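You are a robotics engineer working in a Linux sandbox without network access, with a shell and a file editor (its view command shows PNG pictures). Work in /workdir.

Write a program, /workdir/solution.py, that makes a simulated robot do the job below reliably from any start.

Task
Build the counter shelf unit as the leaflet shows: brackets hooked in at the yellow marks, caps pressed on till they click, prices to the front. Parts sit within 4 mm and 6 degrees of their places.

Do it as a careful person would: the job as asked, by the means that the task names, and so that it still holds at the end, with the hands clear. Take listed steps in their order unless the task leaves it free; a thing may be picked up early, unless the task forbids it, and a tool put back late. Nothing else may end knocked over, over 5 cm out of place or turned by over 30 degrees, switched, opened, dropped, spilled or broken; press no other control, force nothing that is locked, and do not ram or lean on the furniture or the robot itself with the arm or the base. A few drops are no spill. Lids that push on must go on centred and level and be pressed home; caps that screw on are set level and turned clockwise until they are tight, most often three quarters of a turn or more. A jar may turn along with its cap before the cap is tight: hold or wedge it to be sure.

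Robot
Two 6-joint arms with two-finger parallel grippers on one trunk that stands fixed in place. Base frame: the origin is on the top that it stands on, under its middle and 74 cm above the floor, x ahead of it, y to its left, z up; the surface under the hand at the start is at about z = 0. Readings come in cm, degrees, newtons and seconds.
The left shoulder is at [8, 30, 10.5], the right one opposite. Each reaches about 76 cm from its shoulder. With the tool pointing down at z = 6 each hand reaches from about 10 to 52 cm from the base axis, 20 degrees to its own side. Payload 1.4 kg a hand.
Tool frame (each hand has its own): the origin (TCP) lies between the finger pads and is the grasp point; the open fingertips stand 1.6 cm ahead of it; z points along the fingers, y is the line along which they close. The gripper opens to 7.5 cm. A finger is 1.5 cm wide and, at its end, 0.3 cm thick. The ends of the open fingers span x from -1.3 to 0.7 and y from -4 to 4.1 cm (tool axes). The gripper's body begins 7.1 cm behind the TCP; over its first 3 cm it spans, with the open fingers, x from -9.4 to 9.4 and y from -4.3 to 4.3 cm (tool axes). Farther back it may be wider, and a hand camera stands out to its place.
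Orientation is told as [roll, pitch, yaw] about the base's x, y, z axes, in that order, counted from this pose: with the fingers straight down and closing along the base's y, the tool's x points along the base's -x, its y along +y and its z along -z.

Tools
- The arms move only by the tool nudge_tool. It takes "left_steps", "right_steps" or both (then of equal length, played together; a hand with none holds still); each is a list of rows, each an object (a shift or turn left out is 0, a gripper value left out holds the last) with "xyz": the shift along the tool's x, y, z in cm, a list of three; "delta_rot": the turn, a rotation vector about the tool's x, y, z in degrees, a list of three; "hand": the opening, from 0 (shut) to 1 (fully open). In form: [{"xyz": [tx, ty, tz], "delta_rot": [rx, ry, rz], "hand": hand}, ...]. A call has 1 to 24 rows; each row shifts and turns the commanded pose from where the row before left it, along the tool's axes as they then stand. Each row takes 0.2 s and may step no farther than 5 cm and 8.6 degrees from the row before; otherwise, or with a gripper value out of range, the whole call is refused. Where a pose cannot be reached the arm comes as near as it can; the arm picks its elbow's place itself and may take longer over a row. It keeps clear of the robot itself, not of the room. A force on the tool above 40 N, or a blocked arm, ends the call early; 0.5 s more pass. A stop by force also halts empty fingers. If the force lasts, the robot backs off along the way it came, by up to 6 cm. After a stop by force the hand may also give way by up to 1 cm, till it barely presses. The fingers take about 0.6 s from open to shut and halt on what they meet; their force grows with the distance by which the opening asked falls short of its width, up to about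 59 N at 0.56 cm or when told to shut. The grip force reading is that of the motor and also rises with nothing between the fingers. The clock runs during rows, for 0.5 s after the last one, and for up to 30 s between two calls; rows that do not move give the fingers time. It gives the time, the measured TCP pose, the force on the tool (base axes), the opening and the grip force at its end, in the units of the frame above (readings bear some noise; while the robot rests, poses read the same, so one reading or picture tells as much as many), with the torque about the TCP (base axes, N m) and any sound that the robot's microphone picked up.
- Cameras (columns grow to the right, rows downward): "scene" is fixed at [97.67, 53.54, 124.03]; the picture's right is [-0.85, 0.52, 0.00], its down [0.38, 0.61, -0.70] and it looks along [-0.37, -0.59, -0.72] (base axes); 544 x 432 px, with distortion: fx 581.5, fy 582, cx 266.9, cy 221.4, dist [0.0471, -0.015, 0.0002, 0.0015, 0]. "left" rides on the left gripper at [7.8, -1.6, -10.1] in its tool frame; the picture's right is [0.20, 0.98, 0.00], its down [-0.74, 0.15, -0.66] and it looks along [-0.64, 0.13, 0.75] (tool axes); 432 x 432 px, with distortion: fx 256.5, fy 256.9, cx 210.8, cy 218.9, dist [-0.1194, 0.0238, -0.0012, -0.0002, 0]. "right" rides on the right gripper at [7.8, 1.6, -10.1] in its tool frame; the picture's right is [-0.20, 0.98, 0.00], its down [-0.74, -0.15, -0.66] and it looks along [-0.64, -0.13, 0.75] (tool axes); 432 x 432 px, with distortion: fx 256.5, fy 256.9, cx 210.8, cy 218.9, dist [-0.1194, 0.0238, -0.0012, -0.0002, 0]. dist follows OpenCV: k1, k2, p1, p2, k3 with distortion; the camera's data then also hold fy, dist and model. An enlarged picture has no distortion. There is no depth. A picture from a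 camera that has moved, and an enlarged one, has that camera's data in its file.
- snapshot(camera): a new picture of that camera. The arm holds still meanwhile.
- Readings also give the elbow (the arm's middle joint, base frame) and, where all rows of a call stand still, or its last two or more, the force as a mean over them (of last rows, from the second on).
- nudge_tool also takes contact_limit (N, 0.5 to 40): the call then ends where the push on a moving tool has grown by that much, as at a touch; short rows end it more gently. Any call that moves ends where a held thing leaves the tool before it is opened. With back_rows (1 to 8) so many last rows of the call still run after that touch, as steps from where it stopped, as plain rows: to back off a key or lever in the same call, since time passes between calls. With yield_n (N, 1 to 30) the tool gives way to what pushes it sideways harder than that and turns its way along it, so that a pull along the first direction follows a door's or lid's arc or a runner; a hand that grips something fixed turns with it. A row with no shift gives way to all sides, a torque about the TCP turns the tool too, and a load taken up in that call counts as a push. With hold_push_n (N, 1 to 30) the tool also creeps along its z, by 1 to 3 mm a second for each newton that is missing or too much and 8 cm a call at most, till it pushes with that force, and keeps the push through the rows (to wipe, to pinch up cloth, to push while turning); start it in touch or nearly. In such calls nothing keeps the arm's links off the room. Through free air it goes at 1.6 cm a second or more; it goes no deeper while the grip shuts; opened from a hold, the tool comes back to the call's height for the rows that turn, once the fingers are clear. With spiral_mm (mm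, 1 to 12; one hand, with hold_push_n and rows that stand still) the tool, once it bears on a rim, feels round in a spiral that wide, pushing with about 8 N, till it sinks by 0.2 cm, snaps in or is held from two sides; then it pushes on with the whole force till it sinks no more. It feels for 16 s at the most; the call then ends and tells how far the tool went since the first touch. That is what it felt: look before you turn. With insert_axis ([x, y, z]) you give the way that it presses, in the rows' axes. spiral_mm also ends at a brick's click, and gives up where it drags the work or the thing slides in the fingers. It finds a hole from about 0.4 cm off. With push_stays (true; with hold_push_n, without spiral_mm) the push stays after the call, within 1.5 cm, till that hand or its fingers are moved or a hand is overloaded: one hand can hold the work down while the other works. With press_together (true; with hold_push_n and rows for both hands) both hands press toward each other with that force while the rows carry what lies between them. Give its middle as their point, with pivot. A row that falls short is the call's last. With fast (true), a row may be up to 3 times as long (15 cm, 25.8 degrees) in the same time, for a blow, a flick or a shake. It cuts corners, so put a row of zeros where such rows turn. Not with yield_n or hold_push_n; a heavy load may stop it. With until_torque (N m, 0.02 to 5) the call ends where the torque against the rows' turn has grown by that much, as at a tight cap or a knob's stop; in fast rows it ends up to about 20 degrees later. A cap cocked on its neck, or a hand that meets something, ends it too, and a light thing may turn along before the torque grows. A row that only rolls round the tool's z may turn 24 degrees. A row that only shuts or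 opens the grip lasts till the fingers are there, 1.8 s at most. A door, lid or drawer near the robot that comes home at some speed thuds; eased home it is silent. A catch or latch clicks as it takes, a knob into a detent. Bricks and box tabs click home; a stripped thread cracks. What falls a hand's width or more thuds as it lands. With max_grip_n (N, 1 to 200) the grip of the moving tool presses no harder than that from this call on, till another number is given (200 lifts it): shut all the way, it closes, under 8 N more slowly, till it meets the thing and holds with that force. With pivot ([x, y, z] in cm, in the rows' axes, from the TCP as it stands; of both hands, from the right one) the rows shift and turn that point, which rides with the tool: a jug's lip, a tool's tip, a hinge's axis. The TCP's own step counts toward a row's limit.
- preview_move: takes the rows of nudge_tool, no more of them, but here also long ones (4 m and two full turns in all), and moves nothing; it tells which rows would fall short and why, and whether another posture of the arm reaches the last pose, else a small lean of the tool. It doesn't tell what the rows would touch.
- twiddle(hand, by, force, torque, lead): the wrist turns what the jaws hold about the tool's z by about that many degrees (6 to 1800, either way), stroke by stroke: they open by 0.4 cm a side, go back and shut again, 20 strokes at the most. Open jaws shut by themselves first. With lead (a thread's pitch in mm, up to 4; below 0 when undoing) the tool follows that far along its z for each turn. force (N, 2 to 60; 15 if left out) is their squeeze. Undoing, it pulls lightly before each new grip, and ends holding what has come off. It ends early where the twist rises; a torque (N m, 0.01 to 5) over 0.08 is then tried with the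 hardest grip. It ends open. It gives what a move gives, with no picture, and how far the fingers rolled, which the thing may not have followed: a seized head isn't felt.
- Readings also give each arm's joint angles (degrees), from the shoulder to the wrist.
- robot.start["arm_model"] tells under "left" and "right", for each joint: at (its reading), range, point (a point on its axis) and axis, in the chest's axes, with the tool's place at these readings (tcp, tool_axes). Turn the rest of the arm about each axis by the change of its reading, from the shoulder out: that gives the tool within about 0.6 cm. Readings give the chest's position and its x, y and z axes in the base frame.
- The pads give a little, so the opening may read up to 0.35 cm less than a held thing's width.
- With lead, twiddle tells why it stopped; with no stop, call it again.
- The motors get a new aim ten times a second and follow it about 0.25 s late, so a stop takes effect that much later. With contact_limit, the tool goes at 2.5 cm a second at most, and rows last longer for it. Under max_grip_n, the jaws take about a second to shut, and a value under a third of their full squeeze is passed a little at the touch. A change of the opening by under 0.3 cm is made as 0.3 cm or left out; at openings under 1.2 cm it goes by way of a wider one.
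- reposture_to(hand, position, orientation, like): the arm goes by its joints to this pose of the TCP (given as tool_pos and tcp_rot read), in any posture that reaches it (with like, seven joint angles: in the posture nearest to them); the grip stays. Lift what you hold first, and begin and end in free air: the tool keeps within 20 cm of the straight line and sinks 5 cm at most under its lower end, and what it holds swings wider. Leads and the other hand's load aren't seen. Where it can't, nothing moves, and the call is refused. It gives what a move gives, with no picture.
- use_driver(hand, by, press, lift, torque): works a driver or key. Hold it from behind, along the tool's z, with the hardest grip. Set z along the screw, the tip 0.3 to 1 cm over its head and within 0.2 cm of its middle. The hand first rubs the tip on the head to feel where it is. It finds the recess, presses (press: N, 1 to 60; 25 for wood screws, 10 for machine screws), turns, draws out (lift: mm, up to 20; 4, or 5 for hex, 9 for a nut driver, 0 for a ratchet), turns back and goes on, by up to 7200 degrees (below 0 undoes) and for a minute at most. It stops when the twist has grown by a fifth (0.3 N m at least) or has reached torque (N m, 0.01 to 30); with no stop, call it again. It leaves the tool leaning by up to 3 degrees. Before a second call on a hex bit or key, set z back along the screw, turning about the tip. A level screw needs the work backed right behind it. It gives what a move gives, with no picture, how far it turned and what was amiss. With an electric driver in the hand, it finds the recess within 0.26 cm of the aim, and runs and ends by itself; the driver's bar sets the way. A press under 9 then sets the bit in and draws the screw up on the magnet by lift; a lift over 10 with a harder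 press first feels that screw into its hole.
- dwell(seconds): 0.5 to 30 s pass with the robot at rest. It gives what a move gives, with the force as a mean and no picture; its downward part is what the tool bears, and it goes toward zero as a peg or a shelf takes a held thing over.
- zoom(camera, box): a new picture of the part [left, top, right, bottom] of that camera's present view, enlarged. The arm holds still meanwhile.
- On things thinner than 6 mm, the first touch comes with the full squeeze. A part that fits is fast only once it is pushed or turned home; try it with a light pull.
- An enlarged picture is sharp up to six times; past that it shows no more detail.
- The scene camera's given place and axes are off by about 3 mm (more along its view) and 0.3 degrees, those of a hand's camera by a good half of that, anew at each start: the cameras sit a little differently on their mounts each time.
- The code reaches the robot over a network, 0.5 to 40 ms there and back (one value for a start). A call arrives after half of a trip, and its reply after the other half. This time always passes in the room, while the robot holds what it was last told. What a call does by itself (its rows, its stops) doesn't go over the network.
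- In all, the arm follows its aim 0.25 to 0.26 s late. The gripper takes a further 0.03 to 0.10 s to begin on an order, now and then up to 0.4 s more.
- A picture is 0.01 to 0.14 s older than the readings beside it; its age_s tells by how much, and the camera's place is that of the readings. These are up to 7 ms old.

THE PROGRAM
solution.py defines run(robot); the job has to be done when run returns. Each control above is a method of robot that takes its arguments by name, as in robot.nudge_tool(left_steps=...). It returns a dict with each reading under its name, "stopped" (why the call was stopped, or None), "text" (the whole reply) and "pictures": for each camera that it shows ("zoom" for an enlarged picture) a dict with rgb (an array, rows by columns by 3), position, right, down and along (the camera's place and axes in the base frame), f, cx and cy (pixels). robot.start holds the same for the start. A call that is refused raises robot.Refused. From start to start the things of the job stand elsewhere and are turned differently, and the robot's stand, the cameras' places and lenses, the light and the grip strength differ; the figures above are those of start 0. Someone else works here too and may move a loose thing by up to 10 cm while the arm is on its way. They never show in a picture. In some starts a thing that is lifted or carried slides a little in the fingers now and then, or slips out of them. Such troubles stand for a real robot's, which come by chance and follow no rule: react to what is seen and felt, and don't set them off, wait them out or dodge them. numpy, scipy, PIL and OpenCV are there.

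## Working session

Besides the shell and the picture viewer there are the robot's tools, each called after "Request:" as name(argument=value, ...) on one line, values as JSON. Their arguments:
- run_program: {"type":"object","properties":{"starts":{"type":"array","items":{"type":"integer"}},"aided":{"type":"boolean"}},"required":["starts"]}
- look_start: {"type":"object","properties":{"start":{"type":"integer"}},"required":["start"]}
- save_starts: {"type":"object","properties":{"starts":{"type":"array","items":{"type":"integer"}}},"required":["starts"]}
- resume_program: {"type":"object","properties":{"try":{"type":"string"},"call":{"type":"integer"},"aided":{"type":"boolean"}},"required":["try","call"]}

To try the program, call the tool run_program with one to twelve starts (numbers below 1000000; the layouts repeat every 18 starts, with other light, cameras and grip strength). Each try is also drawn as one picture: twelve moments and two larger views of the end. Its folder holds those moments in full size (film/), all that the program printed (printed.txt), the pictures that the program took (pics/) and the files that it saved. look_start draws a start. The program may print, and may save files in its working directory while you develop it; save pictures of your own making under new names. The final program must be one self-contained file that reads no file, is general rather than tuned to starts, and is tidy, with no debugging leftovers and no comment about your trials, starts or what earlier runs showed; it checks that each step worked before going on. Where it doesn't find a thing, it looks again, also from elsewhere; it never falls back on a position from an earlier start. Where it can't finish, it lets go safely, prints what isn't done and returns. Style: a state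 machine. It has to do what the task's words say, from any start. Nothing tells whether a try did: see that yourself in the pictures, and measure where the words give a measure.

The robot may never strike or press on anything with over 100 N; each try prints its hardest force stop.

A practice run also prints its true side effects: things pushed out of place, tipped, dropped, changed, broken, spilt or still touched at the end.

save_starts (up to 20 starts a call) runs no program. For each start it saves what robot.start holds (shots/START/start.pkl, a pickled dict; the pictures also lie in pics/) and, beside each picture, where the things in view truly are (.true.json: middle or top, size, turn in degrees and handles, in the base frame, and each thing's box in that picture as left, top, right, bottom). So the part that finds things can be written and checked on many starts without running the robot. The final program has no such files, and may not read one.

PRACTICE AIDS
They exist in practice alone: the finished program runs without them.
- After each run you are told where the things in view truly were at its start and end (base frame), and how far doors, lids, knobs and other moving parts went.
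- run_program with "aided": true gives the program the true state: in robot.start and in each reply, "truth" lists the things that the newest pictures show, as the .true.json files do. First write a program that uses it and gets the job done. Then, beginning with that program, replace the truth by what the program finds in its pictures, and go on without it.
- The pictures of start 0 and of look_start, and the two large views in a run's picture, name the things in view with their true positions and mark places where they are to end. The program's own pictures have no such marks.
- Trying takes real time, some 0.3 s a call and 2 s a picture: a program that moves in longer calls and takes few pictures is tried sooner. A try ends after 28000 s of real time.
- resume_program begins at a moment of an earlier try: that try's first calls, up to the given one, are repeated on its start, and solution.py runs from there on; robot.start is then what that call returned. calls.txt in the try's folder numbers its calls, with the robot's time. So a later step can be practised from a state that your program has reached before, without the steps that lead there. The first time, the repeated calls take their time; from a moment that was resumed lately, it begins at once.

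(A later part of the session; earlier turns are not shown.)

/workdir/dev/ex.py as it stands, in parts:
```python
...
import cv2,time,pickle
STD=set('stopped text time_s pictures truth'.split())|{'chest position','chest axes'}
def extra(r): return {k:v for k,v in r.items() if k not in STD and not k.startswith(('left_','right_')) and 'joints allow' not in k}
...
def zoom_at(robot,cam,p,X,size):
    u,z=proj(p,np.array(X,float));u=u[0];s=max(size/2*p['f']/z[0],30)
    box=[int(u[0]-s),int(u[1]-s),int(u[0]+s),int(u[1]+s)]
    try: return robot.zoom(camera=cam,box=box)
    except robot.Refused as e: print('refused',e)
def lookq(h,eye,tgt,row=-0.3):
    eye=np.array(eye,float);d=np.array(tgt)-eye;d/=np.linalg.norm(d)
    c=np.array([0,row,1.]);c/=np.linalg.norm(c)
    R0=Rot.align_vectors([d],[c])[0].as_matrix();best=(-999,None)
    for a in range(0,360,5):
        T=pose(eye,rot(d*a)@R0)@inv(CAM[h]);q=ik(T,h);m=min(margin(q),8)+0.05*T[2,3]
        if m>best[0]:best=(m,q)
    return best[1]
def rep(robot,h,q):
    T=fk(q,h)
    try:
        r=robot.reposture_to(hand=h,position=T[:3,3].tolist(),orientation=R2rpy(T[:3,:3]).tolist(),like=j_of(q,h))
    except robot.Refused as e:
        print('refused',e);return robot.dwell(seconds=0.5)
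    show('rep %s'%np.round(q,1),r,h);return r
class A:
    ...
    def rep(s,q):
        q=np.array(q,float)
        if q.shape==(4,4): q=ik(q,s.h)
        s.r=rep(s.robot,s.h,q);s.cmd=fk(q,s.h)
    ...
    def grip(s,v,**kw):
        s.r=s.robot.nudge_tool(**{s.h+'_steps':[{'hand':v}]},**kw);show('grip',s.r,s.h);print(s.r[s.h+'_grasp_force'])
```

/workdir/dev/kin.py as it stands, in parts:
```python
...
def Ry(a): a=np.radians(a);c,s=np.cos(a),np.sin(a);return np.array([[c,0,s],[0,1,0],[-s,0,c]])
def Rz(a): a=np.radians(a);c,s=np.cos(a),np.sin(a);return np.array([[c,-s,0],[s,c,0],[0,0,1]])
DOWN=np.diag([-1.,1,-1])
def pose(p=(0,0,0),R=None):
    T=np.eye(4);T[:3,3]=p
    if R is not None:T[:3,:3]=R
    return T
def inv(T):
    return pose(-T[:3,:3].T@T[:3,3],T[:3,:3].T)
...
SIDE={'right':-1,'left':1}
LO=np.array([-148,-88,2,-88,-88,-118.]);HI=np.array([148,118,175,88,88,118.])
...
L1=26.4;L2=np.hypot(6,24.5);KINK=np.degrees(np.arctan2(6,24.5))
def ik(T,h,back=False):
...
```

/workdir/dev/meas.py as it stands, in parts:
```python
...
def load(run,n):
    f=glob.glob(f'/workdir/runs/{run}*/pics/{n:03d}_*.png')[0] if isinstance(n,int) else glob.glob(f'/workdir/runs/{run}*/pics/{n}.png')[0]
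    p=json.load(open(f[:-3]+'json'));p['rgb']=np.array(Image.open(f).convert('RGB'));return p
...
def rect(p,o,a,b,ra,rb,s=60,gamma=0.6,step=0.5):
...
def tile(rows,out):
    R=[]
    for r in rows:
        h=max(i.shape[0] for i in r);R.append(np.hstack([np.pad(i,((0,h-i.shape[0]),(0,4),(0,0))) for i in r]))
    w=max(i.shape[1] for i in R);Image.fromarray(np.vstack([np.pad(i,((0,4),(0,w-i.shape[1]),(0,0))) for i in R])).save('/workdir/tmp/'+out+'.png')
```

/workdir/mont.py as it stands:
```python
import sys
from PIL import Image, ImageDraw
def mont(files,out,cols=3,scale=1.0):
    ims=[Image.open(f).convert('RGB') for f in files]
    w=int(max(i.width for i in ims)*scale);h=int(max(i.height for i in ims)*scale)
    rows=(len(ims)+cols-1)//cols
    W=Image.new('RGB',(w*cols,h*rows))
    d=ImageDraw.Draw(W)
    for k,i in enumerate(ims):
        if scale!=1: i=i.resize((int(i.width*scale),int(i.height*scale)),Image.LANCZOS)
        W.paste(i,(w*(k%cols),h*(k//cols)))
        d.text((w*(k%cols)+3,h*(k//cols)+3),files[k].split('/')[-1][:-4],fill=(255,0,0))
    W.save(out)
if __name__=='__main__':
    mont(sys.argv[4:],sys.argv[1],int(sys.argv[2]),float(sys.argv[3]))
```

View /workdir/tmp/a.png

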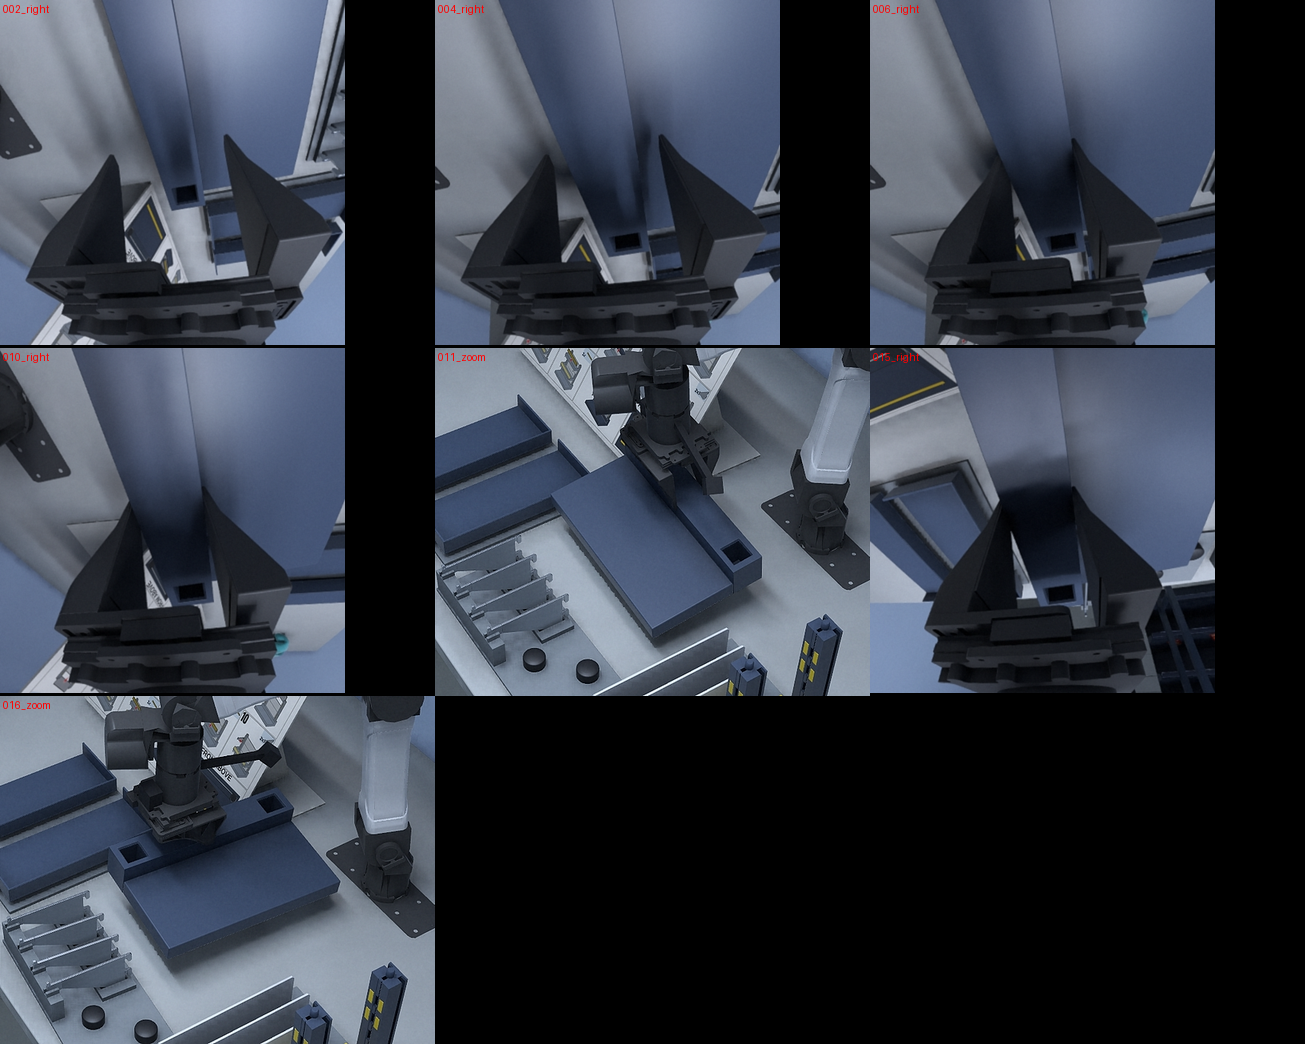

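```bash
cd /workdir; cat > solution.py <<'E'
import sys,os,time
sys.path.insert(0,'/workdir/dev')
from ex import *
def run(robot):
    a=A(robot,'right');l=A(robot,'left')
    l.rep([0,-20,80,70,0,0])
    a.rep([0,-20,80,70,0,0])
    T=pose((40,-30,44),Ry(90))
    a.rep(T)
    l.rep(lookq('left',(32,18,42),(32,-30,46)))
    p=robot.snapshot(camera='left')['pictures']['left']
    zoom_at(robot,'left',p,(29,-30,46),34)
    zoom_at(robot,'left',p,(8,-30,28),54)
    q=ik(T,'right');q[5]=90;a.rep(q)
    zoom_at(robot,'left',p,(29,-30,46),34)
    robot.snapshot(camera='right')
    a.grip(0.4)
    robot.snapshot(camera='right')
    a.grip(0)
    zoom_at(robot,'left',p,(29,-30,46),34)
    robot.snapshot(camera='right')
E
```

```text
(no output)
```

Request:
run_program(starts=[12], aided=true)

```text
start 12: the program ran to its end; ended at 9 s after 15 calls; force stops 0; side effects: none; picture: runs/007_start12/film.png
truly, at the start (base frame, cm): shelf unit base middle [22.8, -36.5, 2.6], turned 90.0 degrees; slotted upright middle [33.5, -1.8, 13.9], turned 90.0 degrees; slotted upright middle [23.5, -1.8, 13.9], turned 90.0 degrees; back panel middle [31.5, -18.9, 3.9], turned 180.0 degrees; back panel middle [31.5, -15.6, 3.9], turned 180.0 degrees; back panel middle [31.5, -12.3, 3.9], turned 180.0 degrees; shelf bracket middle [40.9, -48.2, 3.5], turned 90.0 degrees; shelf bracket middle [40.9, -44.0, 3.5], turned 90.0 degrees; small shelf middle [31.5, -71.7, 2.3], turned 180.0 degrees; price rail middle [31.5, -9.0, 1.7], turned -180.0 degrees; shelf bracket middle [40.9, -39.8, 3.5], turned 90.0 degrees; shelf bracket middle [40.9, -35.6, 3.5], turned 90.0 degrees; small shelf middle [31.5, -59.3, 2.3], turned -180.0 degrees; price rail middle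 [31.5, -5.8, 1.7], turned -180.0 degrees; post cap middle [42.9, -30.0, 1.3], turned 90.0 degrees; post cap middle [38.9, -25.5, 1.3], turned 90.0 degrees
truly, at the end (base frame, cm): shelf unit base middle [22.8, -36.5, 2.6], turned 90.0 degrees; slotted upright middle [33.5, -1.8, 13.9], turned 90.0 degrees; slotted upright middle [23.5, -1.8, 13.9], turned 90.0 degrees; back panel middle [31.5, -18.9, 3.9], turned 180.0 degrees; back panel middle [31.5, -15.6, 3.9], turned 180.0 degrees; back panel middle [31.5, -12.3, 3.9], turned 180.0 degrees; shelf bracket middle [40.9, -48.2, 3.5], turned 90.0 degrees; shelf bracket middle [40.9, -44.0, 3.5], turned 90.0 degrees; small shelf middle [31.5, -71.7, 2.3], turned 180.0 degrees; price rail middle [31.5, -9.0, 1.7], turned -180.0 degrees; shelf bracket middle [40.9, -39.8, 3.5], turned 90.0 degrees; shelf bracket middle [40.9, -35.6, 3.5], turned 90.0 degrees; small shelf middle [31.5, -59.3, 2.3], turned -180.0 degrees; price rail middle [31.5, -5.8, 1.7], turned -180.0 degrees; post cap middle [42.9, -30.0, 1.3], turned 90.0 degrees; post cap middle [38.9, -25.5, 1.3], turned 90.0 degrees
rep [  0. -20.  80.  70.   0.   0.] 1.3 [32.52, 29.92, 34.49] [0.1, -50.9, 0.1] [0.5, -1.2, 1.6] [-0.4, -20.3, 79.1, 70.4, -0.5, -0.3] 7.5 None {}
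rep [  0. -20.  80.  70.   0.   0.] 2.6 [32.64, -29.83, 34.22] [0.6, -50.6, -0.3] [0.3, -0.6, 0.3] [0.2, -20.3, 79.8, 69.9, -0.2, 0.3] 7.5 None {}
/workdir/dev/ex.py:37: UserWarning: Gimbal lock detected. Setting third angle to zero since it is not possible to uniquely determine all angles.
  s.r=rep(s.robot,s.h,q);s.cmd=fk(q,s.h)
rep [  0.  -28.4  96.6  21.8  -0.    0. ] 3.6 [40.03, -29.83, 44.04] [30.2, -89.4, -29.9] [0.8, -0.6, 1.5] [0.3, -27.9, 95.7, 22.8, 0.0, 0.3] 7.5 None {}
rep [-26.2   2.1  43.7  74.   51.4  56.8] 4.8 [31.15, 5.94, 46.3] [60.5, -52.4, -146.4] [-1.0, -0.3, -3.3] [-26.0, 1.8, 43.7, 73.0, 51.1, 56.7] 7.5 None {}
refused -118 is not a number from 0 to 432
rep [  0.  -28.4  96.6  21.8  -0.   90. ] 6.2 [40.08, -25.59, 48.34] [89.7, -0.1, -89.9] [0.2, 0.1, -0.3] [-0.1, -28.2, 96.4, 22.0, -0.2, 89.9] 7.5 None {}
grip 7.5 [40.08, -25.61, 48.33] [89.7, -0.1, -89.9] [0.7, 0.7, 1.5] [-0.1, -28.2, 96.4, 22.0, -0.2, 89.9] 3.04 None {}
0.1
grip 8.5 [40.08, -25.6, 48.31] [89.7, -0.1, -89.9] [0.3, -0.4, -0.3] [-0.1, -28.2, 96.4, 22.1, -0.2, 89.9] 0.0 None {}
37.6
```

```bash
cd /workdir; R=$(ls -d runs/* | tail -1); python3 mont.py tmp/a.png 2 1.7 $(ls $R/pics/*zoom.png)
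```

```text
(no output)
```

View /workdir/tmp/a.png

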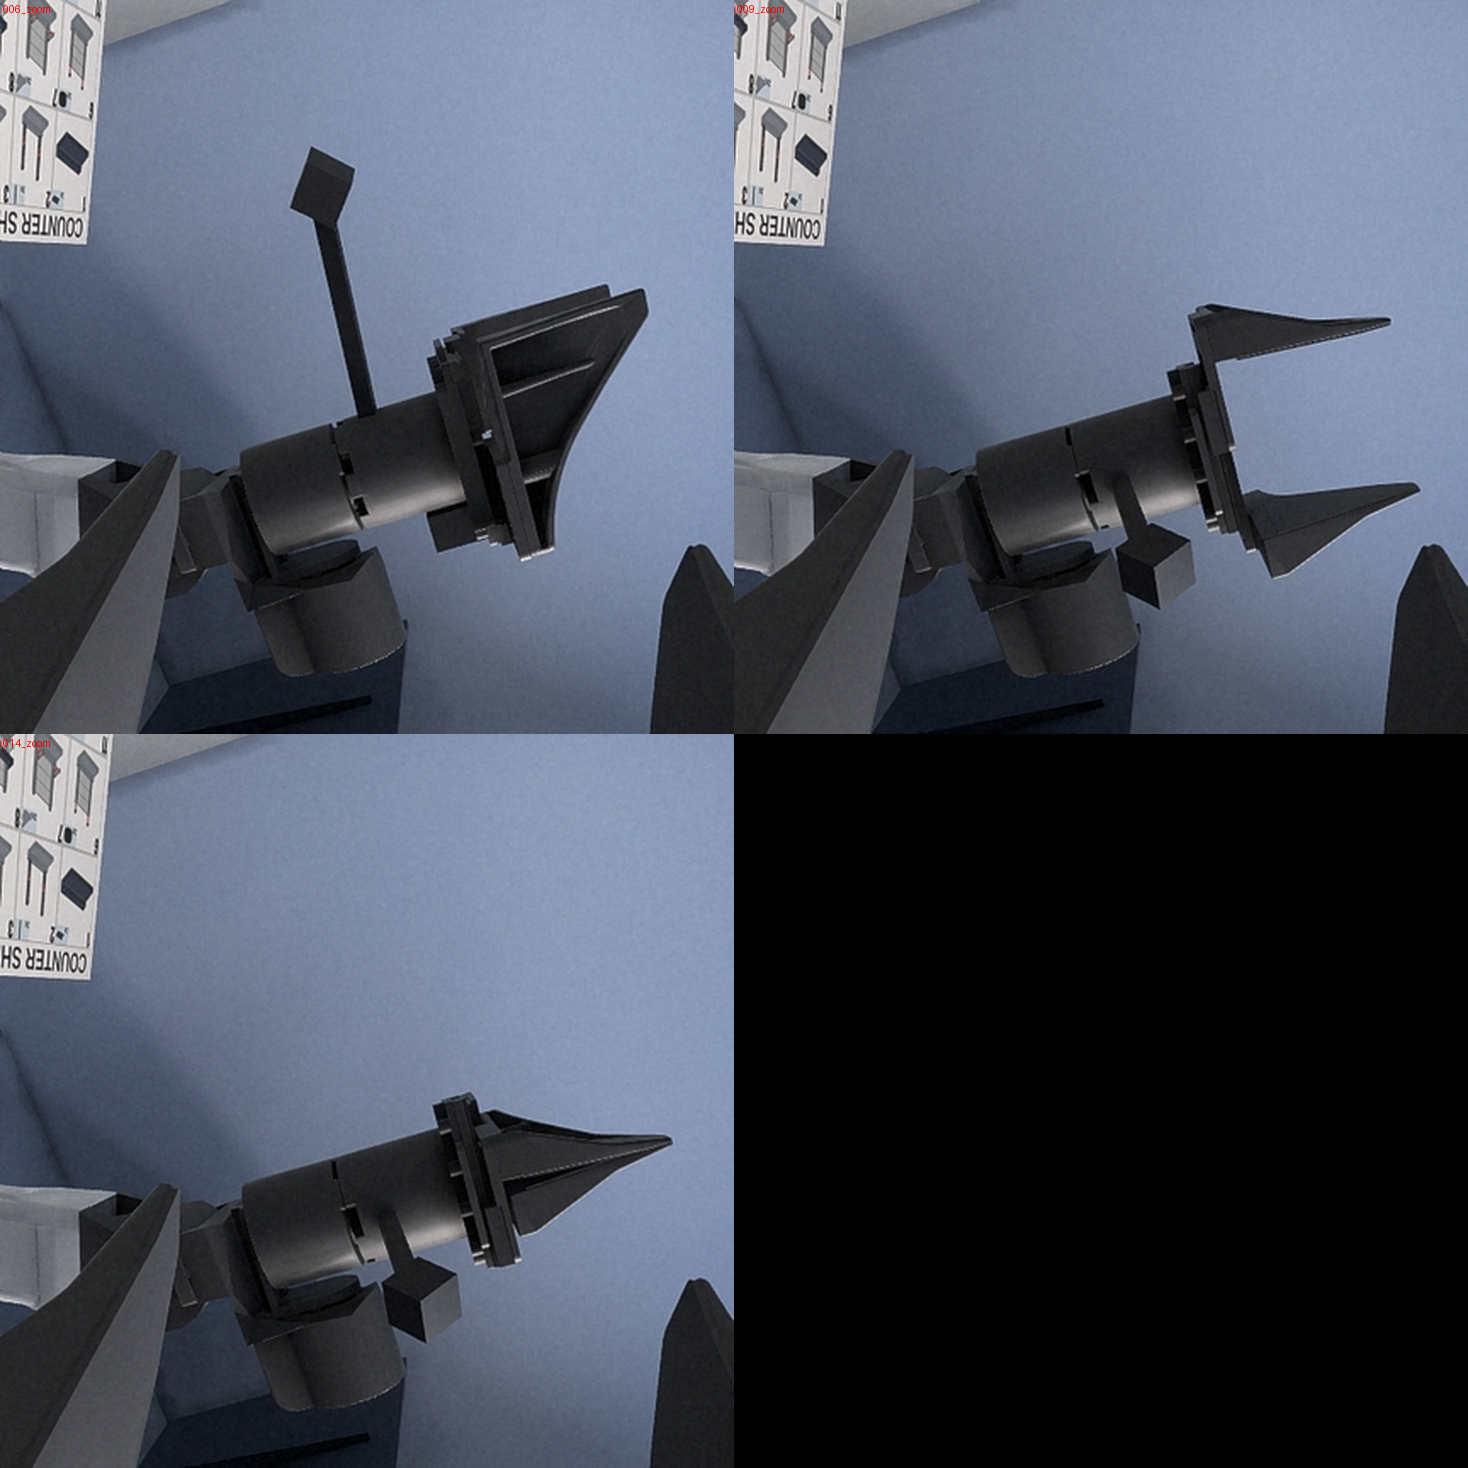

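```bash
cd /workdir; cat > dev/feas.py <<'E'
from kin import *
np.set_printoptions(precision=1,suppress=True,linewidth=170)
def axrot(ax,a):
    a=np.radians(a);c,s=np.cos(a),np.sin(a);M=np.zeros(np.shape(a)+(4,4));M[...,3,3]=1;M[...,ax,ax]=1
    i,j=(ax+1)%3,(ax+2)%3;M[...,i,i]=c;M[...,j,j]=c;M[...,j,i]=s;M[...,i,j]=-s;return M
OFF=[None,(2,0,0),(0,0,26.4),(-6,0,24.5),(0,0,7.4),(0,0,0)];AX=[2,1,1,1,0,2]
def framesB(q,h='right'):
    F=[];T=pose((6,30*SIDE[h],10.5))
    for i in range(6):
        if i:T=T@pose(OFF[i])
        T=T@axrot(AX[i],q[...,i]);F.append(T)
    F.append(T@pose((4.4,0,16.63)));return F
def ikB(T,h='right',back=False):
    W=T[...,:3,3]-T[...,:3,:3]@np.array((4.4,0,16.63))-(6,30*SIDE[h],10.5)
    q1=np.degrees(np.arctan2(W[...,1],W[...,0]));r=np.hypot(W[...,0],W[...,1])
    if back: q1=(q1+360)%360-180;r=-r
    R=axrot(2,-q1)@T
    q5=np.degrees(np.arcsin(np.clip(-R[...,1,2],-1,1)));ph=np.degrees(np.arctan2(R[...,0,2],R[...,2,2]));q6=np.degrees(np.arctan2(R[...,1,0],R[...,1,1]))
    ph=(ph+45)%360-45
    a=r-2-7.4*np.sin(np.radians(ph));b=W[...,2]-7.4*np.cos(np.radians(ph))
    c=(a*a+b*b-L1**2-L2**2)/(2*L1*L2);e=np.arccos(np.clip(c,-1,1))
    q2=np.degrees(np.arctan2(a,b)-np.arctan2(L2*np.sin(e),L1+L2*np.cos(e)));q3=np.degrees(e)+KINK
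    return np.stack([q1,q2,q3,ph-q2-q3,q5,q6],-1)
LO2=LO.copy();LO2[2]=25
def marginB(q): return np.minimum(q-LO2,HI-q).min(-1)
def line(a,b,r,n): return np.c_[np.linspace(a,b,n),np.full(n,r)]
def spheres(op):
    S={1:np.r_[line((0,0,0),(0,0,0),4.6,1),line((0,0,5),(0,0,21),3.1,7),line((0,-1.5,26.4),(0,1.5,26.4),3.8,2)],
       2:np.r_[line((-3,0,1),(-6,0,4),3.5,2),line((-6,0,7),(-6,0,20),2.9,6),line((-6,-1.5,24.5),(-6,1.5,24.5),3.3,2)],
       3:np.r_[line((0,0,3),(0,0,3),3.3,1),line((-4.5,0,7.4),(-6.5,0,7.4),3.2,2)],
       4:line((0,0,-0.5),(0,0,6),3.1,4)}
    t=[line((-1,0.5,-11.5),(6.5,1.5,-11),0.7,7),line((8.4,1.7,-10.9),(8.4,1.7,-10.9),1.6,1)]
    for x in (-8.4,-5.7,-3,-0.4): t.append(line((x,-3.4,-7.6),(x,3.4,-7.6),1.3,4))
    for s in (-1,1):
        y=op/2
        t+=[line((-8.4,s*(y+1.3),-5.9),(-0.6,s*(y+1.4),-5.9),1.3,5),line((-3.6,s*(y+1),-3.8),(-0.4,s*(y+1),-3.8),1.05,3),line((-1.9,s*(y+.6),-2),(-0.1,s*(y+.6),-2),0.7,2)]
    S[6]=np.concatenate(t);return S
def box(T,lo,hi): lo,hi=np.array(lo,float),np.array(hi,float);return (inv(T@pose((lo+hi)/2)),(hi-lo)/2)
def clear(q,boxes,op,h='right'):
    F=framesB(q,h);S=spheres(op)
    P=np.concatenate([s[:,:3]@F[k][:,:3,:3].transpose(0,2,1)+F[k][:,None,:3,3] for k,s in S.items()],1);r=np.concatenate([s[:,3] for s in S.values()])
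    d=(P[...,2]-r).min(1)
    for Ti,hf in boxes:
        e=np.abs(P@Ti[:3,:3].T+Ti[:3,3])-hf
        d=np.minimum(d,(np.linalg.norm(np.maximum(e,0),axis=-1)-r).min(1))
    n=len(S[1]);m=len(S[6])
    d=np.minimum(d,(np.linalg.norm(P[:,:n,None]-P[:,None,-m:],axis=-1)-r[:n,None]-r[None,-m:]).min((1,2))-1)
    return d
def grasps(pts,yaws,tilts):
    G=[];I=[]
    for p in pts:
        for y in yaws:
            for t in tilts: G.append(pose(p,Rz(y)@Ry(-t)@DOWN));I.append((*p,y,t))
    return np.array(G),np.array(I)
def score(Ts,G,boxes,op,h='right'):
    s=np.full(len(G),3.0);Q=[ikB(T@G,h) for T in Ts]
    for q in Q: s=np.minimum(s,marginB(q)/3)
    for q in Q:
        k=s>0
        if k.any(): s[k]=np.minimum(s[k],clear(q[k],boxes,op,h))
    return s
up=lambda z,x=0:pose((x,0,z))
GU=grasps([(0,0,z) for z in (12,16,20,24)],(0,90,180,270),range(-90,91,10))
GP=grasps([(0,y,6.3) for y in (-6,-3,0,3,6)],(90,270),range(-60,61,5))
GC=grasps([(0,0,1.9)],range(0,360,15),range(-45,46,5))
GB=grasps([(x,0,-0.2) for x in (5,7,9,10.3)],(0,180),range(-70,61,5))
GS=grasps([(4.9,y,2.4) for y in (-6,-3,0,3,6)],(90,270),range(-50,51,5))
def kit(B0):
    K=pose((*B0,0))
    return K,dict(rack=[box(K,(-3.6,15.8,0),(21.2,37.4,2)),box(K,(-3.6,32.2,0),(21.2,37.4,4.4))],
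     pan=[box(K,(-1.5,y-.15,0),(18.9,y+.15,7.4)) for y in (17.6,20.9,24.2)],
     ups=[box(K,(x-1.3,33.3,0),(x+1.3,36.1,27.3)) for x in (0.7,10.7)],
     tray=[box(K,(11.5,-13.8,0),(24.6,13.1,.4))],br=[box(K,(12,y-.15,0),(24.2,y+.15,5.8)) for y in (-11.7,-7.5,-3.3,.9)],
     sh=[box(K,(-4.4,-41.8,0),(21.7,-17.2,3.9))],
     room=[box(np.eye(4),(-2,-2,0),(2,2,90)),box(np.eye(4),(-5,-5,0),(5,5,10)),box(np.eye(4),(2,-34,0),(10,-26,5))])
def study(B0,B,verbose=False,which=None):
    K,E=kit(B0);res={}
    unit=[box(B,(-8.5,-13.5,0),(8.5,13.5,2.5)),box(B,(-8.5,-13.5,0),(-4.1,13.5,5.1))]
    fix=E['rack']+E['tray']+E['room']
    def do(name,GI,picks,places,pb,qb,op,free=False):
        if which and name[0] not in which: return
        G,I=GI
        b=score(places,G,qb,op)
        best=(-9,)
        for P in picks:
            a=score(P,G,pb,op)
            if free:
                M=np.minimum(a[:,None],b[None])-free(I)
                i,j=np.unravel_index(M.argmax(),M.shape);c=(M[i,j],I[i],I[j],a[i],b[j])
            else:
                s=np.minimum(a,b)-0.02*np.abs(I[:,1])-0.001*np.abs(I[:,4]);i=s.argmax();c=(s[i],I[i],a.max(),b.max())
            if c[0]>best[0]:best=c
        res[name]=best[0]
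        if verbose: print(name,*[np.round(x,1) for x in best])
    for k,y in enumerate((-11,11)):
        P=[[K@pose((x,34.7,.4))@up(z) for z in (0,8)] for x in (0.7,10.7)]
        Q=[B@pose((-6.3,y,.5))@up(z) for z in (0,6)]
        o=fix+E['pan']+E['br']+E['sh']+unit[:2]
        do('U%d'%k,GU,P,Q,o,o,5)
        unit.append(box(B,(-7.7,y-1.5,0),(-4.9,y+1.5,28.1)))
    for k,y in enumerate((17.6,20.9,24.2)):
        if k!=1:
          P=[[K@pose((8.7,y,.4),Rz(a))@up(z) for z in (0,8)] for a in (90,270)]
          Q=[B@pose((-7.06,0,z)) for z in (5.1+7*k,20,28)]
          do('P%d'%k,GP,P,Q,fix+E['br']+E['sh']+unit,fix+E['br']+E['sh']+unit[:4],1.5)
    unit.append(box(B,(-7.2,-11,0),(-6.9,11,26.1)))
    for k,y in enumerate((-11,11)):
        P=[[K@pose((20.1,6.5,.4))@up(z) for z in (0,6)]]
        do('C%d'%k,GC,P,[B@pose((-6.3,y,z)) for z in (26.5,28.5)],fix+E['br']+E['sh']+unit,fix+unit,4,free=lambda I:9*(I[:,None,4]!=I[None,:,4]))
    for t,z in enumerate((10.8,22.8)):
        for k,y in enumerate((-11,11)):
            P=[[K@pose((13.1,yy,5.8))@up(zz) for zz in (0,6)] for yy in (-11.7,.9)]
            do('B%d%d'%(t,k),GB,P,[B@pose((-5,y,z)),B@pose((-3,y,z+1))],fix+E['sh']+unit,fix+E['sh']+E['br']+unit,1.5,free=lambda I:9*(I[:,None,3]!=I[None,:,3])+9*(I[:,None,0]!=I[None,:,0])+0.01*np.abs(I[:,None,4]-I[None,:,4]))
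        for y in (-11,11): unit.append(box(B,(-5,y-.15,z-3),(6,y+.15,z+.6)))
        P=[[K@pose((8.7,(-35.2,-22.8)[t],1.5),Rz(90))@up(zz) for zz in (0,5)]]
        do('S%d'%t,GS,P,[B@pose((.3,0,z+d)) for d in (0,2)],fix+E['sh']+E['br']+unit,fix+unit,1.5)
        unit.append(box(B,(-4.8,-12.4,z),(5.4,12.4,z+2.4)))
        P=[[K@pose((8.7,(27.5,30.7)[1-t]-4.9,1.5),Rz(90))@up(zz) for zz in (0,5)]]
        do('R%d'%t,GS,P,[B@pose((.3,0,z+d)) for d in (1.2,4.2)],fix+E['sh']+E['br']+unit,fix+unit,2)
    return res
def fits(B0,B,m=0.5):
    K,E=kit(B0)
    u=np.linspace(-1,1,28);o=np.r_[np.c_[u,u*0+1],np.c_[u,u*0-1],np.c_[u*0+1,u],np.c_[u*0-1,u]]*(8.5,13.5)
    P=np.c_[o,np.full(len(o),.2)]@B[:3,:3].T+B[:3,3];d=9
    for Ti,hf in E['rack']+E['tray']+E['sh']+E['room']+[box(np.eye(4),(2.4,-40,0),(9.6,-20,.4))]:
        e=np.abs(P@Ti[:3,:3].T+Ti[:3,3])-hf;d=min(d,np.linalg.norm(np.maximum(e,0),axis=-1).min())
    return d>m
if __name__=='__main__':
    import time
    for B0 in [(22.8,-41.5),(22.8,-36.5),(27.8,-36.5),(27.8,-21.5),(32.8,-36.5)]:
        t=time.time();print('==',B0);study(B0,pose((*B0,0)),True);print(time.time()-t)
E
cd dev; python3 feas.py
```

```text
== (22.8, -41.5)
U0 0.9 [ 0  0 12  0 20] 0.9 0.9
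U1 0.3 [ 0  0 20  0 50] 0.9 0.4
P0 -1.0 [  0.   -6.    6.3 270.   50. ] 0.9 0.0
P2 0.1 [  0.   -6.    6.3 270.   60. ] 0.9 0.3
C0 0.9 [ 0.   0.   1.9  0.  35. ] [  0.    0.    1.9 285.   35. ] 0.9 0.9
C1 -0.7 [ 0.   0.   1.9  0.  45. ] [ 0.   0.   1.9  0.  45. ] -0.0 -0.7
B00 -0.2 [10.3  0.  -0.2  0.  40. ] [10.3  0.  -0.2  0.   0. ] 0.9 0.2
B01 0.5 [ 9.   0.  -0.2  0.  35. ] [  9.    0.   -0.2   0.  -10. ] 0.9 0.9
S0 0.8 [  4.9   3.    2.4 270.   35. ] 0.9 0.9
R0 0.8 [  4.9   0.    2.4 270.    5. ] 0.8 0.9
B10 0.3 [ 7.   0.  -0.2  0.  30. ] [ 7.   0.  -0.2  0.  25. ] 0.4 0.3
B11 0.3 [ 7.   0.  -0.2  0.  30. ] [ 7.   0.  -0.2  0.  20. ] 0.4 0.9
S1 -0.0 [  4.9  -6.    2.4 270.   40. ] 0.9 0.9
R1 -0.0 [  4.9  -6.    2.4 270.   50. ] 0.9 0.1
0.42627549171447754
== (22.8, -36.5)
U0 0.9 [ 0  0 12  0 30] 0.9 0.9
U1 0.9 [ 0  0 12  0 30] 0.9 0.9
P0 -7.8 [  0.   -6.    6.3 270.   45. ] 0.9 -7.7
P2 -7.8 [  0.   -6.    6.3 270.   45. ] 0.9 -7.7
C0 0.9 [ 0.   0.   1.9  0.  40. ] [  0.    0.    1.9 285.   40. ] 0.9 0.9
C1 -0.9 [ 0.   0.   1.9  0.  45. ] [ 0.   0.   1.9 30.  45. ] -0.0 -0.9
B00 0.1 [10.3  0.  -0.2  0.  30. ] [10.3  0.  -0.2  0.  -5. ] 0.8 0.5
B01 0.5 [ 9.   0.  -0.2  0.  30. ] [  9.    0.   -0.2   0.  -10. ] 0.9 0.9
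S0 0.9 [  4.9   0.    2.4 270.   35. ] 0.9 0.9
R0 0.7 [  4.9   0.    2.4 270.   15. ] 0.8 0.9
B10 0.3 [ 7.   0.  -0.2  0.  20. ] [ 7.   0.  -0.2  0.  20. ] 0.5 0.3
B11 0.8 [ 7.   0.  -0.2  0.  25. ] [ 7.   0.  -0.2  0.  20. ] 0.9 0.9
S1 -3.0 [  4.9  -6.    2.4 270.   50. ] 0.9 -2.8
R1 -4.8 [  4.9  -6.    2.4 270.   50. ] 0.9 -4.6
0.4016406536102295
== (27.8, -36.5)
U0 0.9 [ 0  0 12  0 20] 0.9 0.9
U1 0.9 [ 0  0 12  0 20] 0.9 0.9
P0 -8.7 [  0.   -6.    6.3 270.   45. ] 0.9 -8.6
P2 -8.7 [  0.   -6.    6.3 270.   45. ] 0.9 -8.6
C0 0.9 [ 0.   0.   1.9  0.  35. ] [  0.    0.    1.9 300.   35. ] 0.9 0.9
C1 0.9 [ 0.   0.   1.9  0.  40. ] [ 0.   0.   1.9 15.  40. ] 0.9 0.9
B00 0.6 [10.3  0.  -0.2  0.  30. ] [10.3  0.  -0.2  0.  -5. ] 0.9 0.9
B01 0.6 [ 9.   0.  -0.2  0.  25. ] [  9.    0.   -0.2   0.  -10. ] 0.9 0.9
S0 0.9 [  4.9   0.    2.4 270.   30. ] 0.9 0.9
R0 0.8 [  4.9   0.    2.4 270.   10. ] 0.8 0.9
B10 0.7 [ 7.   0.  -0.2  0.  20. ] [ 7.   0.  -0.2  0.  20. ] 0.9 0.7
B11 0.9 [ 7.   0.  -0.2  0.  20. ] [ 7.   0.  -0.2  0.  20. ] 0.9 0.9
S1 -3.4 [  4.9  -6.    2.4 270.   50. ] 0.9 -2.4
R1 -5.4 [  4.9  -6.    2.4 270.   50. ] 0.9 -4.2
0.38425326347351074
== (27.8, -21.5)
U0 -1.2 [ 0  0 20  0 70] 0.9 0.9
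U1 0.9 [ 0  0 12 90 40] 0.9 0.9
P0 -5.9 [ 0.   6.   6.3 90.  55. ] 0.9 -5.7
P2 -5.9 [ 0.   6.   6.3 90.  55. ] 0.9 -5.7
C0 0.6 [ 0.   0.   1.9  0.  40. ] [  0.    0.    1.9 345.   40. ] 0.9 0.6
C1 0.9 [ 0.   0.   1.9  0.  35. ] [ 0.   0.   1.9 45.  35. ] 0.9 0.9
B00 0.6 [10.3  0.  -0.2  0.  30. ] [10.3  0.  -0.2  0.  -5. ] 0.9 0.9
B01 0.6 [10.3  0.  -0.2  0.  30. ] [10.3  0.  -0.2  0.  -5. ] 0.9 0.9
S0 0.9 [  4.9   0.    2.4 270.    0. ] 0.9 0.9
R0 -0.2 [ 4.9  6.   2.4 90.   0. ] 0.7 0.9
B10 0.9 [ 7.   0.  -0.2  0.  20. ] [ 7.   0.  -0.2  0.  20. ] 0.9 0.9
B11 0.3 [ 7.   0.  -0.2  0.  25. ] [ 7.   0.  -0.2  0.  25. ] 0.5 0.3
S1 -3.0 [  4.9   6.    2.4 270.  -30. ] 0.9 -0.8
R1 -7.6 [  4.9   6.    2.4 270.  -15. ] 0.9 -2.5
0.3553316593170166
== (32.8, -36.5)
U0 0.9 [ 0  0 12  0 30] 0.9 0.9
U1 0.9 [ 0  0 12  0 30] 0.9 0.9
P0 -9
P2 -9
C0 0.9 [ 0.   0.   1.9  0.  35. ] [  0.    0.    1.9 300.   35. ] 0.9 0.9
C1 0.9 [ 0.   0.   1.9  0.  35. ] [ 0.   0.   1.9 15.  35. ] 0.9 0.9
B00 -0.1 [10.3  0.  -0.2  0.  25. ] [10.3  0.  -0.2  0.   0. ] 0.2 0.2
B01 0.3 [10.3  0.  -0.2  0.  30. ] [10.3  0.  -0.2  0.  -5. ] 0.9 0.7
S0 0.9 [  4.9   0.    2.4 270.   30. ] 0.9 0.9
R0 0.7 [  4.9   0.    2.4 270.   20. ] 0.8 0.9
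B10 0.3 [ 7.   0.  -0.2  0.  25. ] [ 7.   0.  -0.2  0.  25. ] 0.9 0.3
B11 0.9 [ 7.   0.  -0.2  0.  20. ] [ 7.   0.  -0.2  0.  20. ] 0.9 0.9
S1 -4.7 [  4.9  -6.    2.4 270.   50. ] 0.9 -2.6
R1 -7.3 [  4.9  -6.    2.4 270.   50. ] 0.9 -4.5
0.35112547874450684
```

```bash
cd /workdir/dev; cat > t.py <<'E'
from feas import *
import sys,pickle
L=[(22.8,-41.5),(22.8,-36.5),(27.8,-36.5),(27.8,-31.5),(27.8,-26.5),(27.8,-21.5),(32.8,-36.5)]
for B0 in L[int(sys.argv[1])::2]:
    out=[]
    for dx in range(-10,4,2):
        for dy in range(-10,11,2):
            for yaw in range(-135,136,15):
                B=pose((B0[0]+dx,B0[1]+dy,0),Rz(yaw))
                if fits(B0,B,0.3):
                    r=study(B0,B);out.append((min(r.values()),dx,dy,yaw,r))
    pickle.dump(out,open('f_%s_%s.pkl'%B0,'wb'))
    out.sort(key=lambda x:-x[0]);s='== %s %d\n'%(B0,len(out))
    for o in out[:4]: s+='%.1f %s %s %s '%o[:4]+' '.join('%s:%.1f'%kv for kv in o[4].items() if kv[1]<0.6)+'\n'
    print(s,flush=True)
E
export OMP_NUM_THREADS=1 OPENBLAS_NUM_THREADS=1; python3 t.py 0 > o0 & python3 t.py 1 > o1; wait; cat o0 o1
```

```text
== (22.8, -41.5) 54
-0.5 0 -2 0 U1:0.5 P0:-0.0 P2:0.1 C1:-0.4 B00:-0.5 B01:0.5 B10:0.3 B11:0.3 S1:-0.2 R1:0.6
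-0.6 2 -2 0 P0:-0.0 P2:0.1 B00:-0.1 B01:0.6 B10:-0.1 B11:0.2 S1:-0.6 R1:0.6
-1.0 0 0 0 U1:0.3 P0:-1.0 P2:0.1 C1:-0.7 B00:-0.2 B01:0.5 B10:0.3 B11:0.3 S1:-0.0 R1:-0.0
-1.2 2 0 0 P0:-1.2 P2:0.1 C1:0.5 B00:-0.1 B01:0.6 B10:-0.2 B11:0.2 S1:-0.2 R1:-0.5

== (27.8, -36.5) 68
-0.3 -2 0 15 P0:-0.2 P2:0.1 C1:-0.2 B00:-0.2 B01:0.4 S1:-0.2 R1:-0.3
-0.6 -2 -2 15 U1:0.4 P0:-0.0 P2:0.1 C1:-0.4 B00:-0.6 B01:0.3 B10:0.6 S1:-0.1 R1:0.6
-1.3 -4 0 15 U1:0.4 P0:-0.2 P2:0.1 C0:-0.6 C1:-1.3 B00:-0.5 B01:-0.0 R0:0.4 B10:0.5 S1:0.3 R1:-0.5
-3.0 -4 -8 -90 U0:-0.6 P0:0.3 P2:0.4 C0:-1.3 B01:-0.3 S0:-0.4 R0:-0.0 B11:-0.0 S1:-3.0 R1:-2.7

== (27.8, -26.5) 44
-4.7 -4 -2 90 U0:-2.1 U1:-4.7 P0:-0.4 P2:-0.4 C0:0.2 C1:-4.6 B00:0.1 B01:0.1 S0:-0.1 R0:-0.1 B10:-3.0 B11:-4.0 S1:-0.8 R1:-1.0
-4.9 -4 -8 -90 U0:-1.2 P0:-1.4 P2:-0.8 C0:-4.9 C1:-0.1 B00:-0.8 B01:-0.9 S0:-1.9 R0:-1.2 B10:-1.7 B11:-1.6 S1:-4.4 R1:-4.7
-5.2 -4 6 90 U0:-0.4 U1:-4.5 P0:-1.3 P2:-0.9 C0:-0.8 C1:-5.2 B00:-0.9 B01:-0.5 S0:0.3 R0:-0.1 B10:-0.5 B11:-0.5 S1:-0.1 R1:-1.6
-5.3 -4 -6 -90 U0:-2.4 P0:-0.7 P2:-0.7 C0:-3.5 C1:-0.4 B00:-0.4 B01:-0.2 S0:-1.9 R0:-1.2 B10:-3.3 B11:-2.5 S1:-5.3 R1:-4.7

== (32.8, -36.5) 199
-0.2 -2 -2 15 P0:-0.0 P2:0.1 B00:-0.2 B01:0.4 S1:-0.2 R1:0.6
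-0.3 -4 -2 15 P0:-0.0 P2:0.1 C0:0.6 C1:0.6 B00:-0.3 B01:0.4 B10:0.6 S1:0.2 R1:0.6
-0.3 -4 0 15 P0:-0.3 P2:0.1 B00:-0.2 B01:0.4 S1:0.2 R1:-0.3
-0.6 -6 0 15 P0:-0.3 P2:0.1 C0:-0.6 C1:-0.6 B00:-0.4 B01:0.2 R0:0.6 B10:0.6 S1:0.3 R1:-0.3

== (22.8, -36.5) 13
-3.9 -2 -2 0 U1:0.4 P0:-3.9 P2:-3.9 C1:-2.7 B00:-0.2 B01:0.1 S0:0.5 B10:0.4 B11:0.4 S1:-1.6 R1:-2.6
-4.8 0 -2 0 P0:-4.8 P2:-4.8 C1:-0.4 B00:-0.1 B01:0.5 B10:0.3 S1:-1.8 R1:-2.8
-5.4 2 -2 0 P0:-5.4 P2:-5.4 B00:0.3 B10:0.3 B11:0.3 S1:-1.8 R1:-3.1
-6.1 -4 0 0 U0:-0.0 U1:-1.9 P0:-6.1 P2:-6.1 C0:-0.1 C1:-4.8 B00:-0.9 B01:-1.0 S0:-0.4 R0:-0.5 B10:-0.6 B11:-0.6 S1:-2.9 R1:-4.6

== (27.8, -31.5) 44
-4.4 -4 4 90 U0:-1.3 U1:-4.4 P0:-0.2 P2:-0.2 C0:-0.4 C1:-3.5 B00:-0.6 B01:-0.5 S0:-0.6 R0:-0.3 B10:-2.5 B11:-3.3 S1:-0.6 R1:-0.4
-4.7 -4 2 90 U0:-1.4 U1:-4.1 P0:0.1 P2:0.1 C1:-3.4 B01:0.3 S0:-0.5 R0:-0.3 B10:-3.4 B11:-4.7 S1:-0.6 R1:-0.6
-4.9 -4 6 90 U0:-1.3 U1:-4.6 P0:-0.8 P2:-0.5 C0:-0.5 C1:-4.9 B00:-0.7 B01:-0.6 S0:-0.2 R0:-0.3 B10:-2.5 B11:-2.8 S1:-0.8 R1:-0.7
-5.2 -4 -8 -90 U0:-1.5 P0:-0.5 P2:-0.5 C0:-5.2 C1:-0.6 B00:-0.6 B01:-0.9 S0:-1.2 R0:-1.7 B10:-1.4 B11:-1.4 S1:-3.6 R1:-4.0

== (27.8, -21.5) 72
-3.8 -4 2 90 U0:-0.6 U1:-3.8 P0:-0.6 P2:-0.8 C0:-0.6 C1:-3.6 B00:-0.5 B01:-0.2 S0:0.4 R0:-0.2 B10:-0.2 B11:-0.2 S1:-0.1 R1:-1.2
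-3.8 -4 4 90 U0:0.4 U1:-3.8 P0:-0.8 P2:-1.6 C0:-0.5 C1:-2.7 B00:-0.3 R0:-0.2 B10:-0.0 B11:0.5 R1:-1.2
-3.8 -4 6 90 U1:-3.8 P0:-1.1 P2:-1.6 C0:0.3 C1:-1.3 B00:-0.3 R0:-0.2 B10:-0.0 R1:-1.2
-5.0 -4 6 -90 U0:-0.5 P0:-0.7 P2:0.4 B00:-0.6 S0:-3.2 R0:-0.4 B10:-5.0 B11:-0.1 S1:-3.8 R1:-3.8
```

```bash
cd /workdir/dev; cat > t.py <<'E'
from feas import *
import sys,pickle
GP2=grasps([(0,y,6.3) for y in (-7,-6,-3,0,3,6,7)],(90,270),range(-30,71,5))
GS2=grasps([(4.9,y,2.4) for y in (-6,-3,0,3,6)],(90,270),range(-30,56,5))
def placeonly(B):
    res={}
    unit=[box(B,(-8.5,-13.5,0),(8.5,13.5,2.5)),box(B,(-8.5,-13.5,0),(-4.1,13.5,5.1))]
    for y in (-11,11): unit.append(box(B,(-7.6,y-1.4,0),(-5,y+1.4,27.4)))
    res['Ptop']=score([B@pose((-7.06,0,z)) for z in (22,28)],GP2[0],unit,1.5).max()
    res['Pall']=score([B@pose((-7.06,0,z)) for z in (5,15,28)],GP2[0],unit,1.5).max()
    unit.append(box(B,(-7.2,-11,0),(-6.9,11,26.1)))
    res['C']=min(score([B@pose((-6.3,y,z)) for z in (26.5,28.5)],GC[0],unit,4).max() for y in (-11,11))
    for t,z in enumerate((10.8,22.8)):
        res['B%d'%t]=min(score([B@pose((-5,y,z)),B@pose((-3,y,z+1))],GB[0],unit,1.5).max() for y in (-11,11))
        res['S%d'%t]=score([B@pose((.3,0,z+d)) for d in (0,2)],GS2[0][np.abs(GS2[1][:,1])<4],unit,1.5).max()
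        res['R%d'%t]=score([B@pose((.3,0,z+d)) for d in (1.2,4.2)],GS2[0],unit,1.5).max()
    return res
print('Ptop Pall C B0 S0 R0 B1 S1 R1')
for r in (16,19,22,25,28,31,34,38,42):
    s='r=%d '%r
    for yaw in (0,15,30,45,60,75,90,105,120,150,180):
        x=placeonly(pose((6+r,-30,0),Rz(yaw)))
        s+=' %d:'%yaw+''.join('-' if v<0 else str(min(int(v*2),9)) for v in x.values())
    print(s)
E
python3 t.py
```

```text
Ptop Pall C B0 S0 R0 B1 S1 R1
r=16  0:--32422-- 15:---0332-- 30:----11--- 45:--------- 60:--------- 75:--------- 90:----33-44 105:30--66-66 120:303-66-66 150:--4-66--- 180:--46--3--
r=19  0:--42423-- 15:--22663-- 30:0--0552-- 45:00---0--- 60:--------- 75:0---22-10 90:30-156-66 105:302-66-66 120:304066-66 150:--4-664-0 180:--460-6--
r=22  0:--42423-- 15:--32663-- 30:3010662-0 45:30--44133 60:20--34-32 75:40-166-66 90:501466-66 105:404266-66 120:304266-66 150:--40666-3 180:--46206--
r=25  0:--41423-- 15:--40663-- 30:3130662-1 45:302-66166 60:501-66-66 75:501166-66 90:503466-66 105:504466-66 120:304566-66 150:3-4366626 180:--46316--
r=28  0:--40323-- 15:--40663-- 30:324066212 45:304-66166 60:504-66-66 75:504166-66 90:504366-66 105:504566-66 120:404666-66 150:3-4566656 180:--46426--
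r=31  0:--4-203-- 15:--4-663-- 30:324-66222 45:404-66066 60:504-66-66 75:604166-66 90:604166-66 105:504566-66 120:504666066 150:3-4666666 180:--46426--
r=34  0:--4-0-3-- 15:--4-662-- 30:324-66110 45:504-66066 60:504-66-66 75:604-66-66 90:604-66-66 105:5-4366-66 120:5-4666266 150:3-4666666 180:--46426--
r=38  0:--4---2-- 15:--4-562-- 30:324-660-- 45:504-66-66 60:504-66-66 75:6-1-66-66 90:6---66-66 105:5---66-66 120:5--666466 150:---666666 180:--46326--
r=42  0:--4---2-- 15:--4-0-1-- 30:304-66--- 45:504-66-65 60:5---66-66 75:6---66-66 90:5---66-66 105:5---66-66 120:5--666566 150:---666666 180:---6206--
```

```bash
cd /workdir/dev; cat > t.py <<'E'
from meas import *
X,Y,Z=np.eye(3);o=[]
for s in (8,15,3,14):
    p=pickle.load(open(f'/workdir/shots/{s}/start.pkl','rb'))['pictures']['scene']
    im=rect(p,(0,0,0),Y*10,-X*10,(-11,6),(-6,2.5),48,step=1)
    o.append(im)
tile([o[:2],o[2:]],'a')
for s in range(18):
    for c in ('scene','left','right'):
        for t in json.load(open(f'/workdir/shots/{s}/pics/000_{c}.true.json'))['things']:
            if t['name'].split()[-1] not in 'base upright panel bracket shelf rail cap': print(s,c,t)
E
python3 t.py
```

```text
6 scene {'name': 'yellow t-shirt', 'centre': [29.2, 35.6, 3.2], 'corners': [[39.3, 30.5, 0.4], [24.5, 47.3, 0.8], [19.3, 39.0, 0.2], [36.3, 25.6, 0.4]], 'top_z': 11.1, 'own_corners': [[37.1, 36.0, 0.1], [29.9, 35.2, 0.1], [24.3, 45.4, 0.1], [34.7, 27.9, 0.1]], 'lies_open': 0.2, 'neck': [20.8, 37.9, 0.5], 'box': [345, 33, 383, 86]}
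6 left {'name': 'yellow t-shirt', 'centre': [29.2, 35.6, 3.2], 'corners': [[39.3, 30.5, 0.4], [24.5, 47.3, 0.8], [19.3, 39.0, 0.2], [36.3, 25.6, 0.4]], 'top_z': 11.1, 'own_corners': [[37.1, 36.0, 0.1], [29.9, 35.2, 0.1], [24.3, 45.4, 0.1], [34.7, 27.9, 0.1]], 'lies_open': 0.2, 'neck': [20.8, 37.9, 0.5], 'box': [178, -18, 445, 151]}
6 right {'name': 'yellow t-shirt', 'centre': [29.2, 35.6, 3.2], 'corners': [[39.3, 30.5, 0.4], [24.5, 47.3, 0.8], [19.3, 39.0, 0.2], [36.3, 25.6, 0.4]], 'top_z': 11.1, 'own_corners': [[37.1, 36.0, 0.1], [29.9, 35.2, 0.1], [24.3, 45.4, 0.1], [34.7, 27.9, 0.1]], 'lies_open': 0.2, 'neck': [20.8, 37.9, 0.5]}
```

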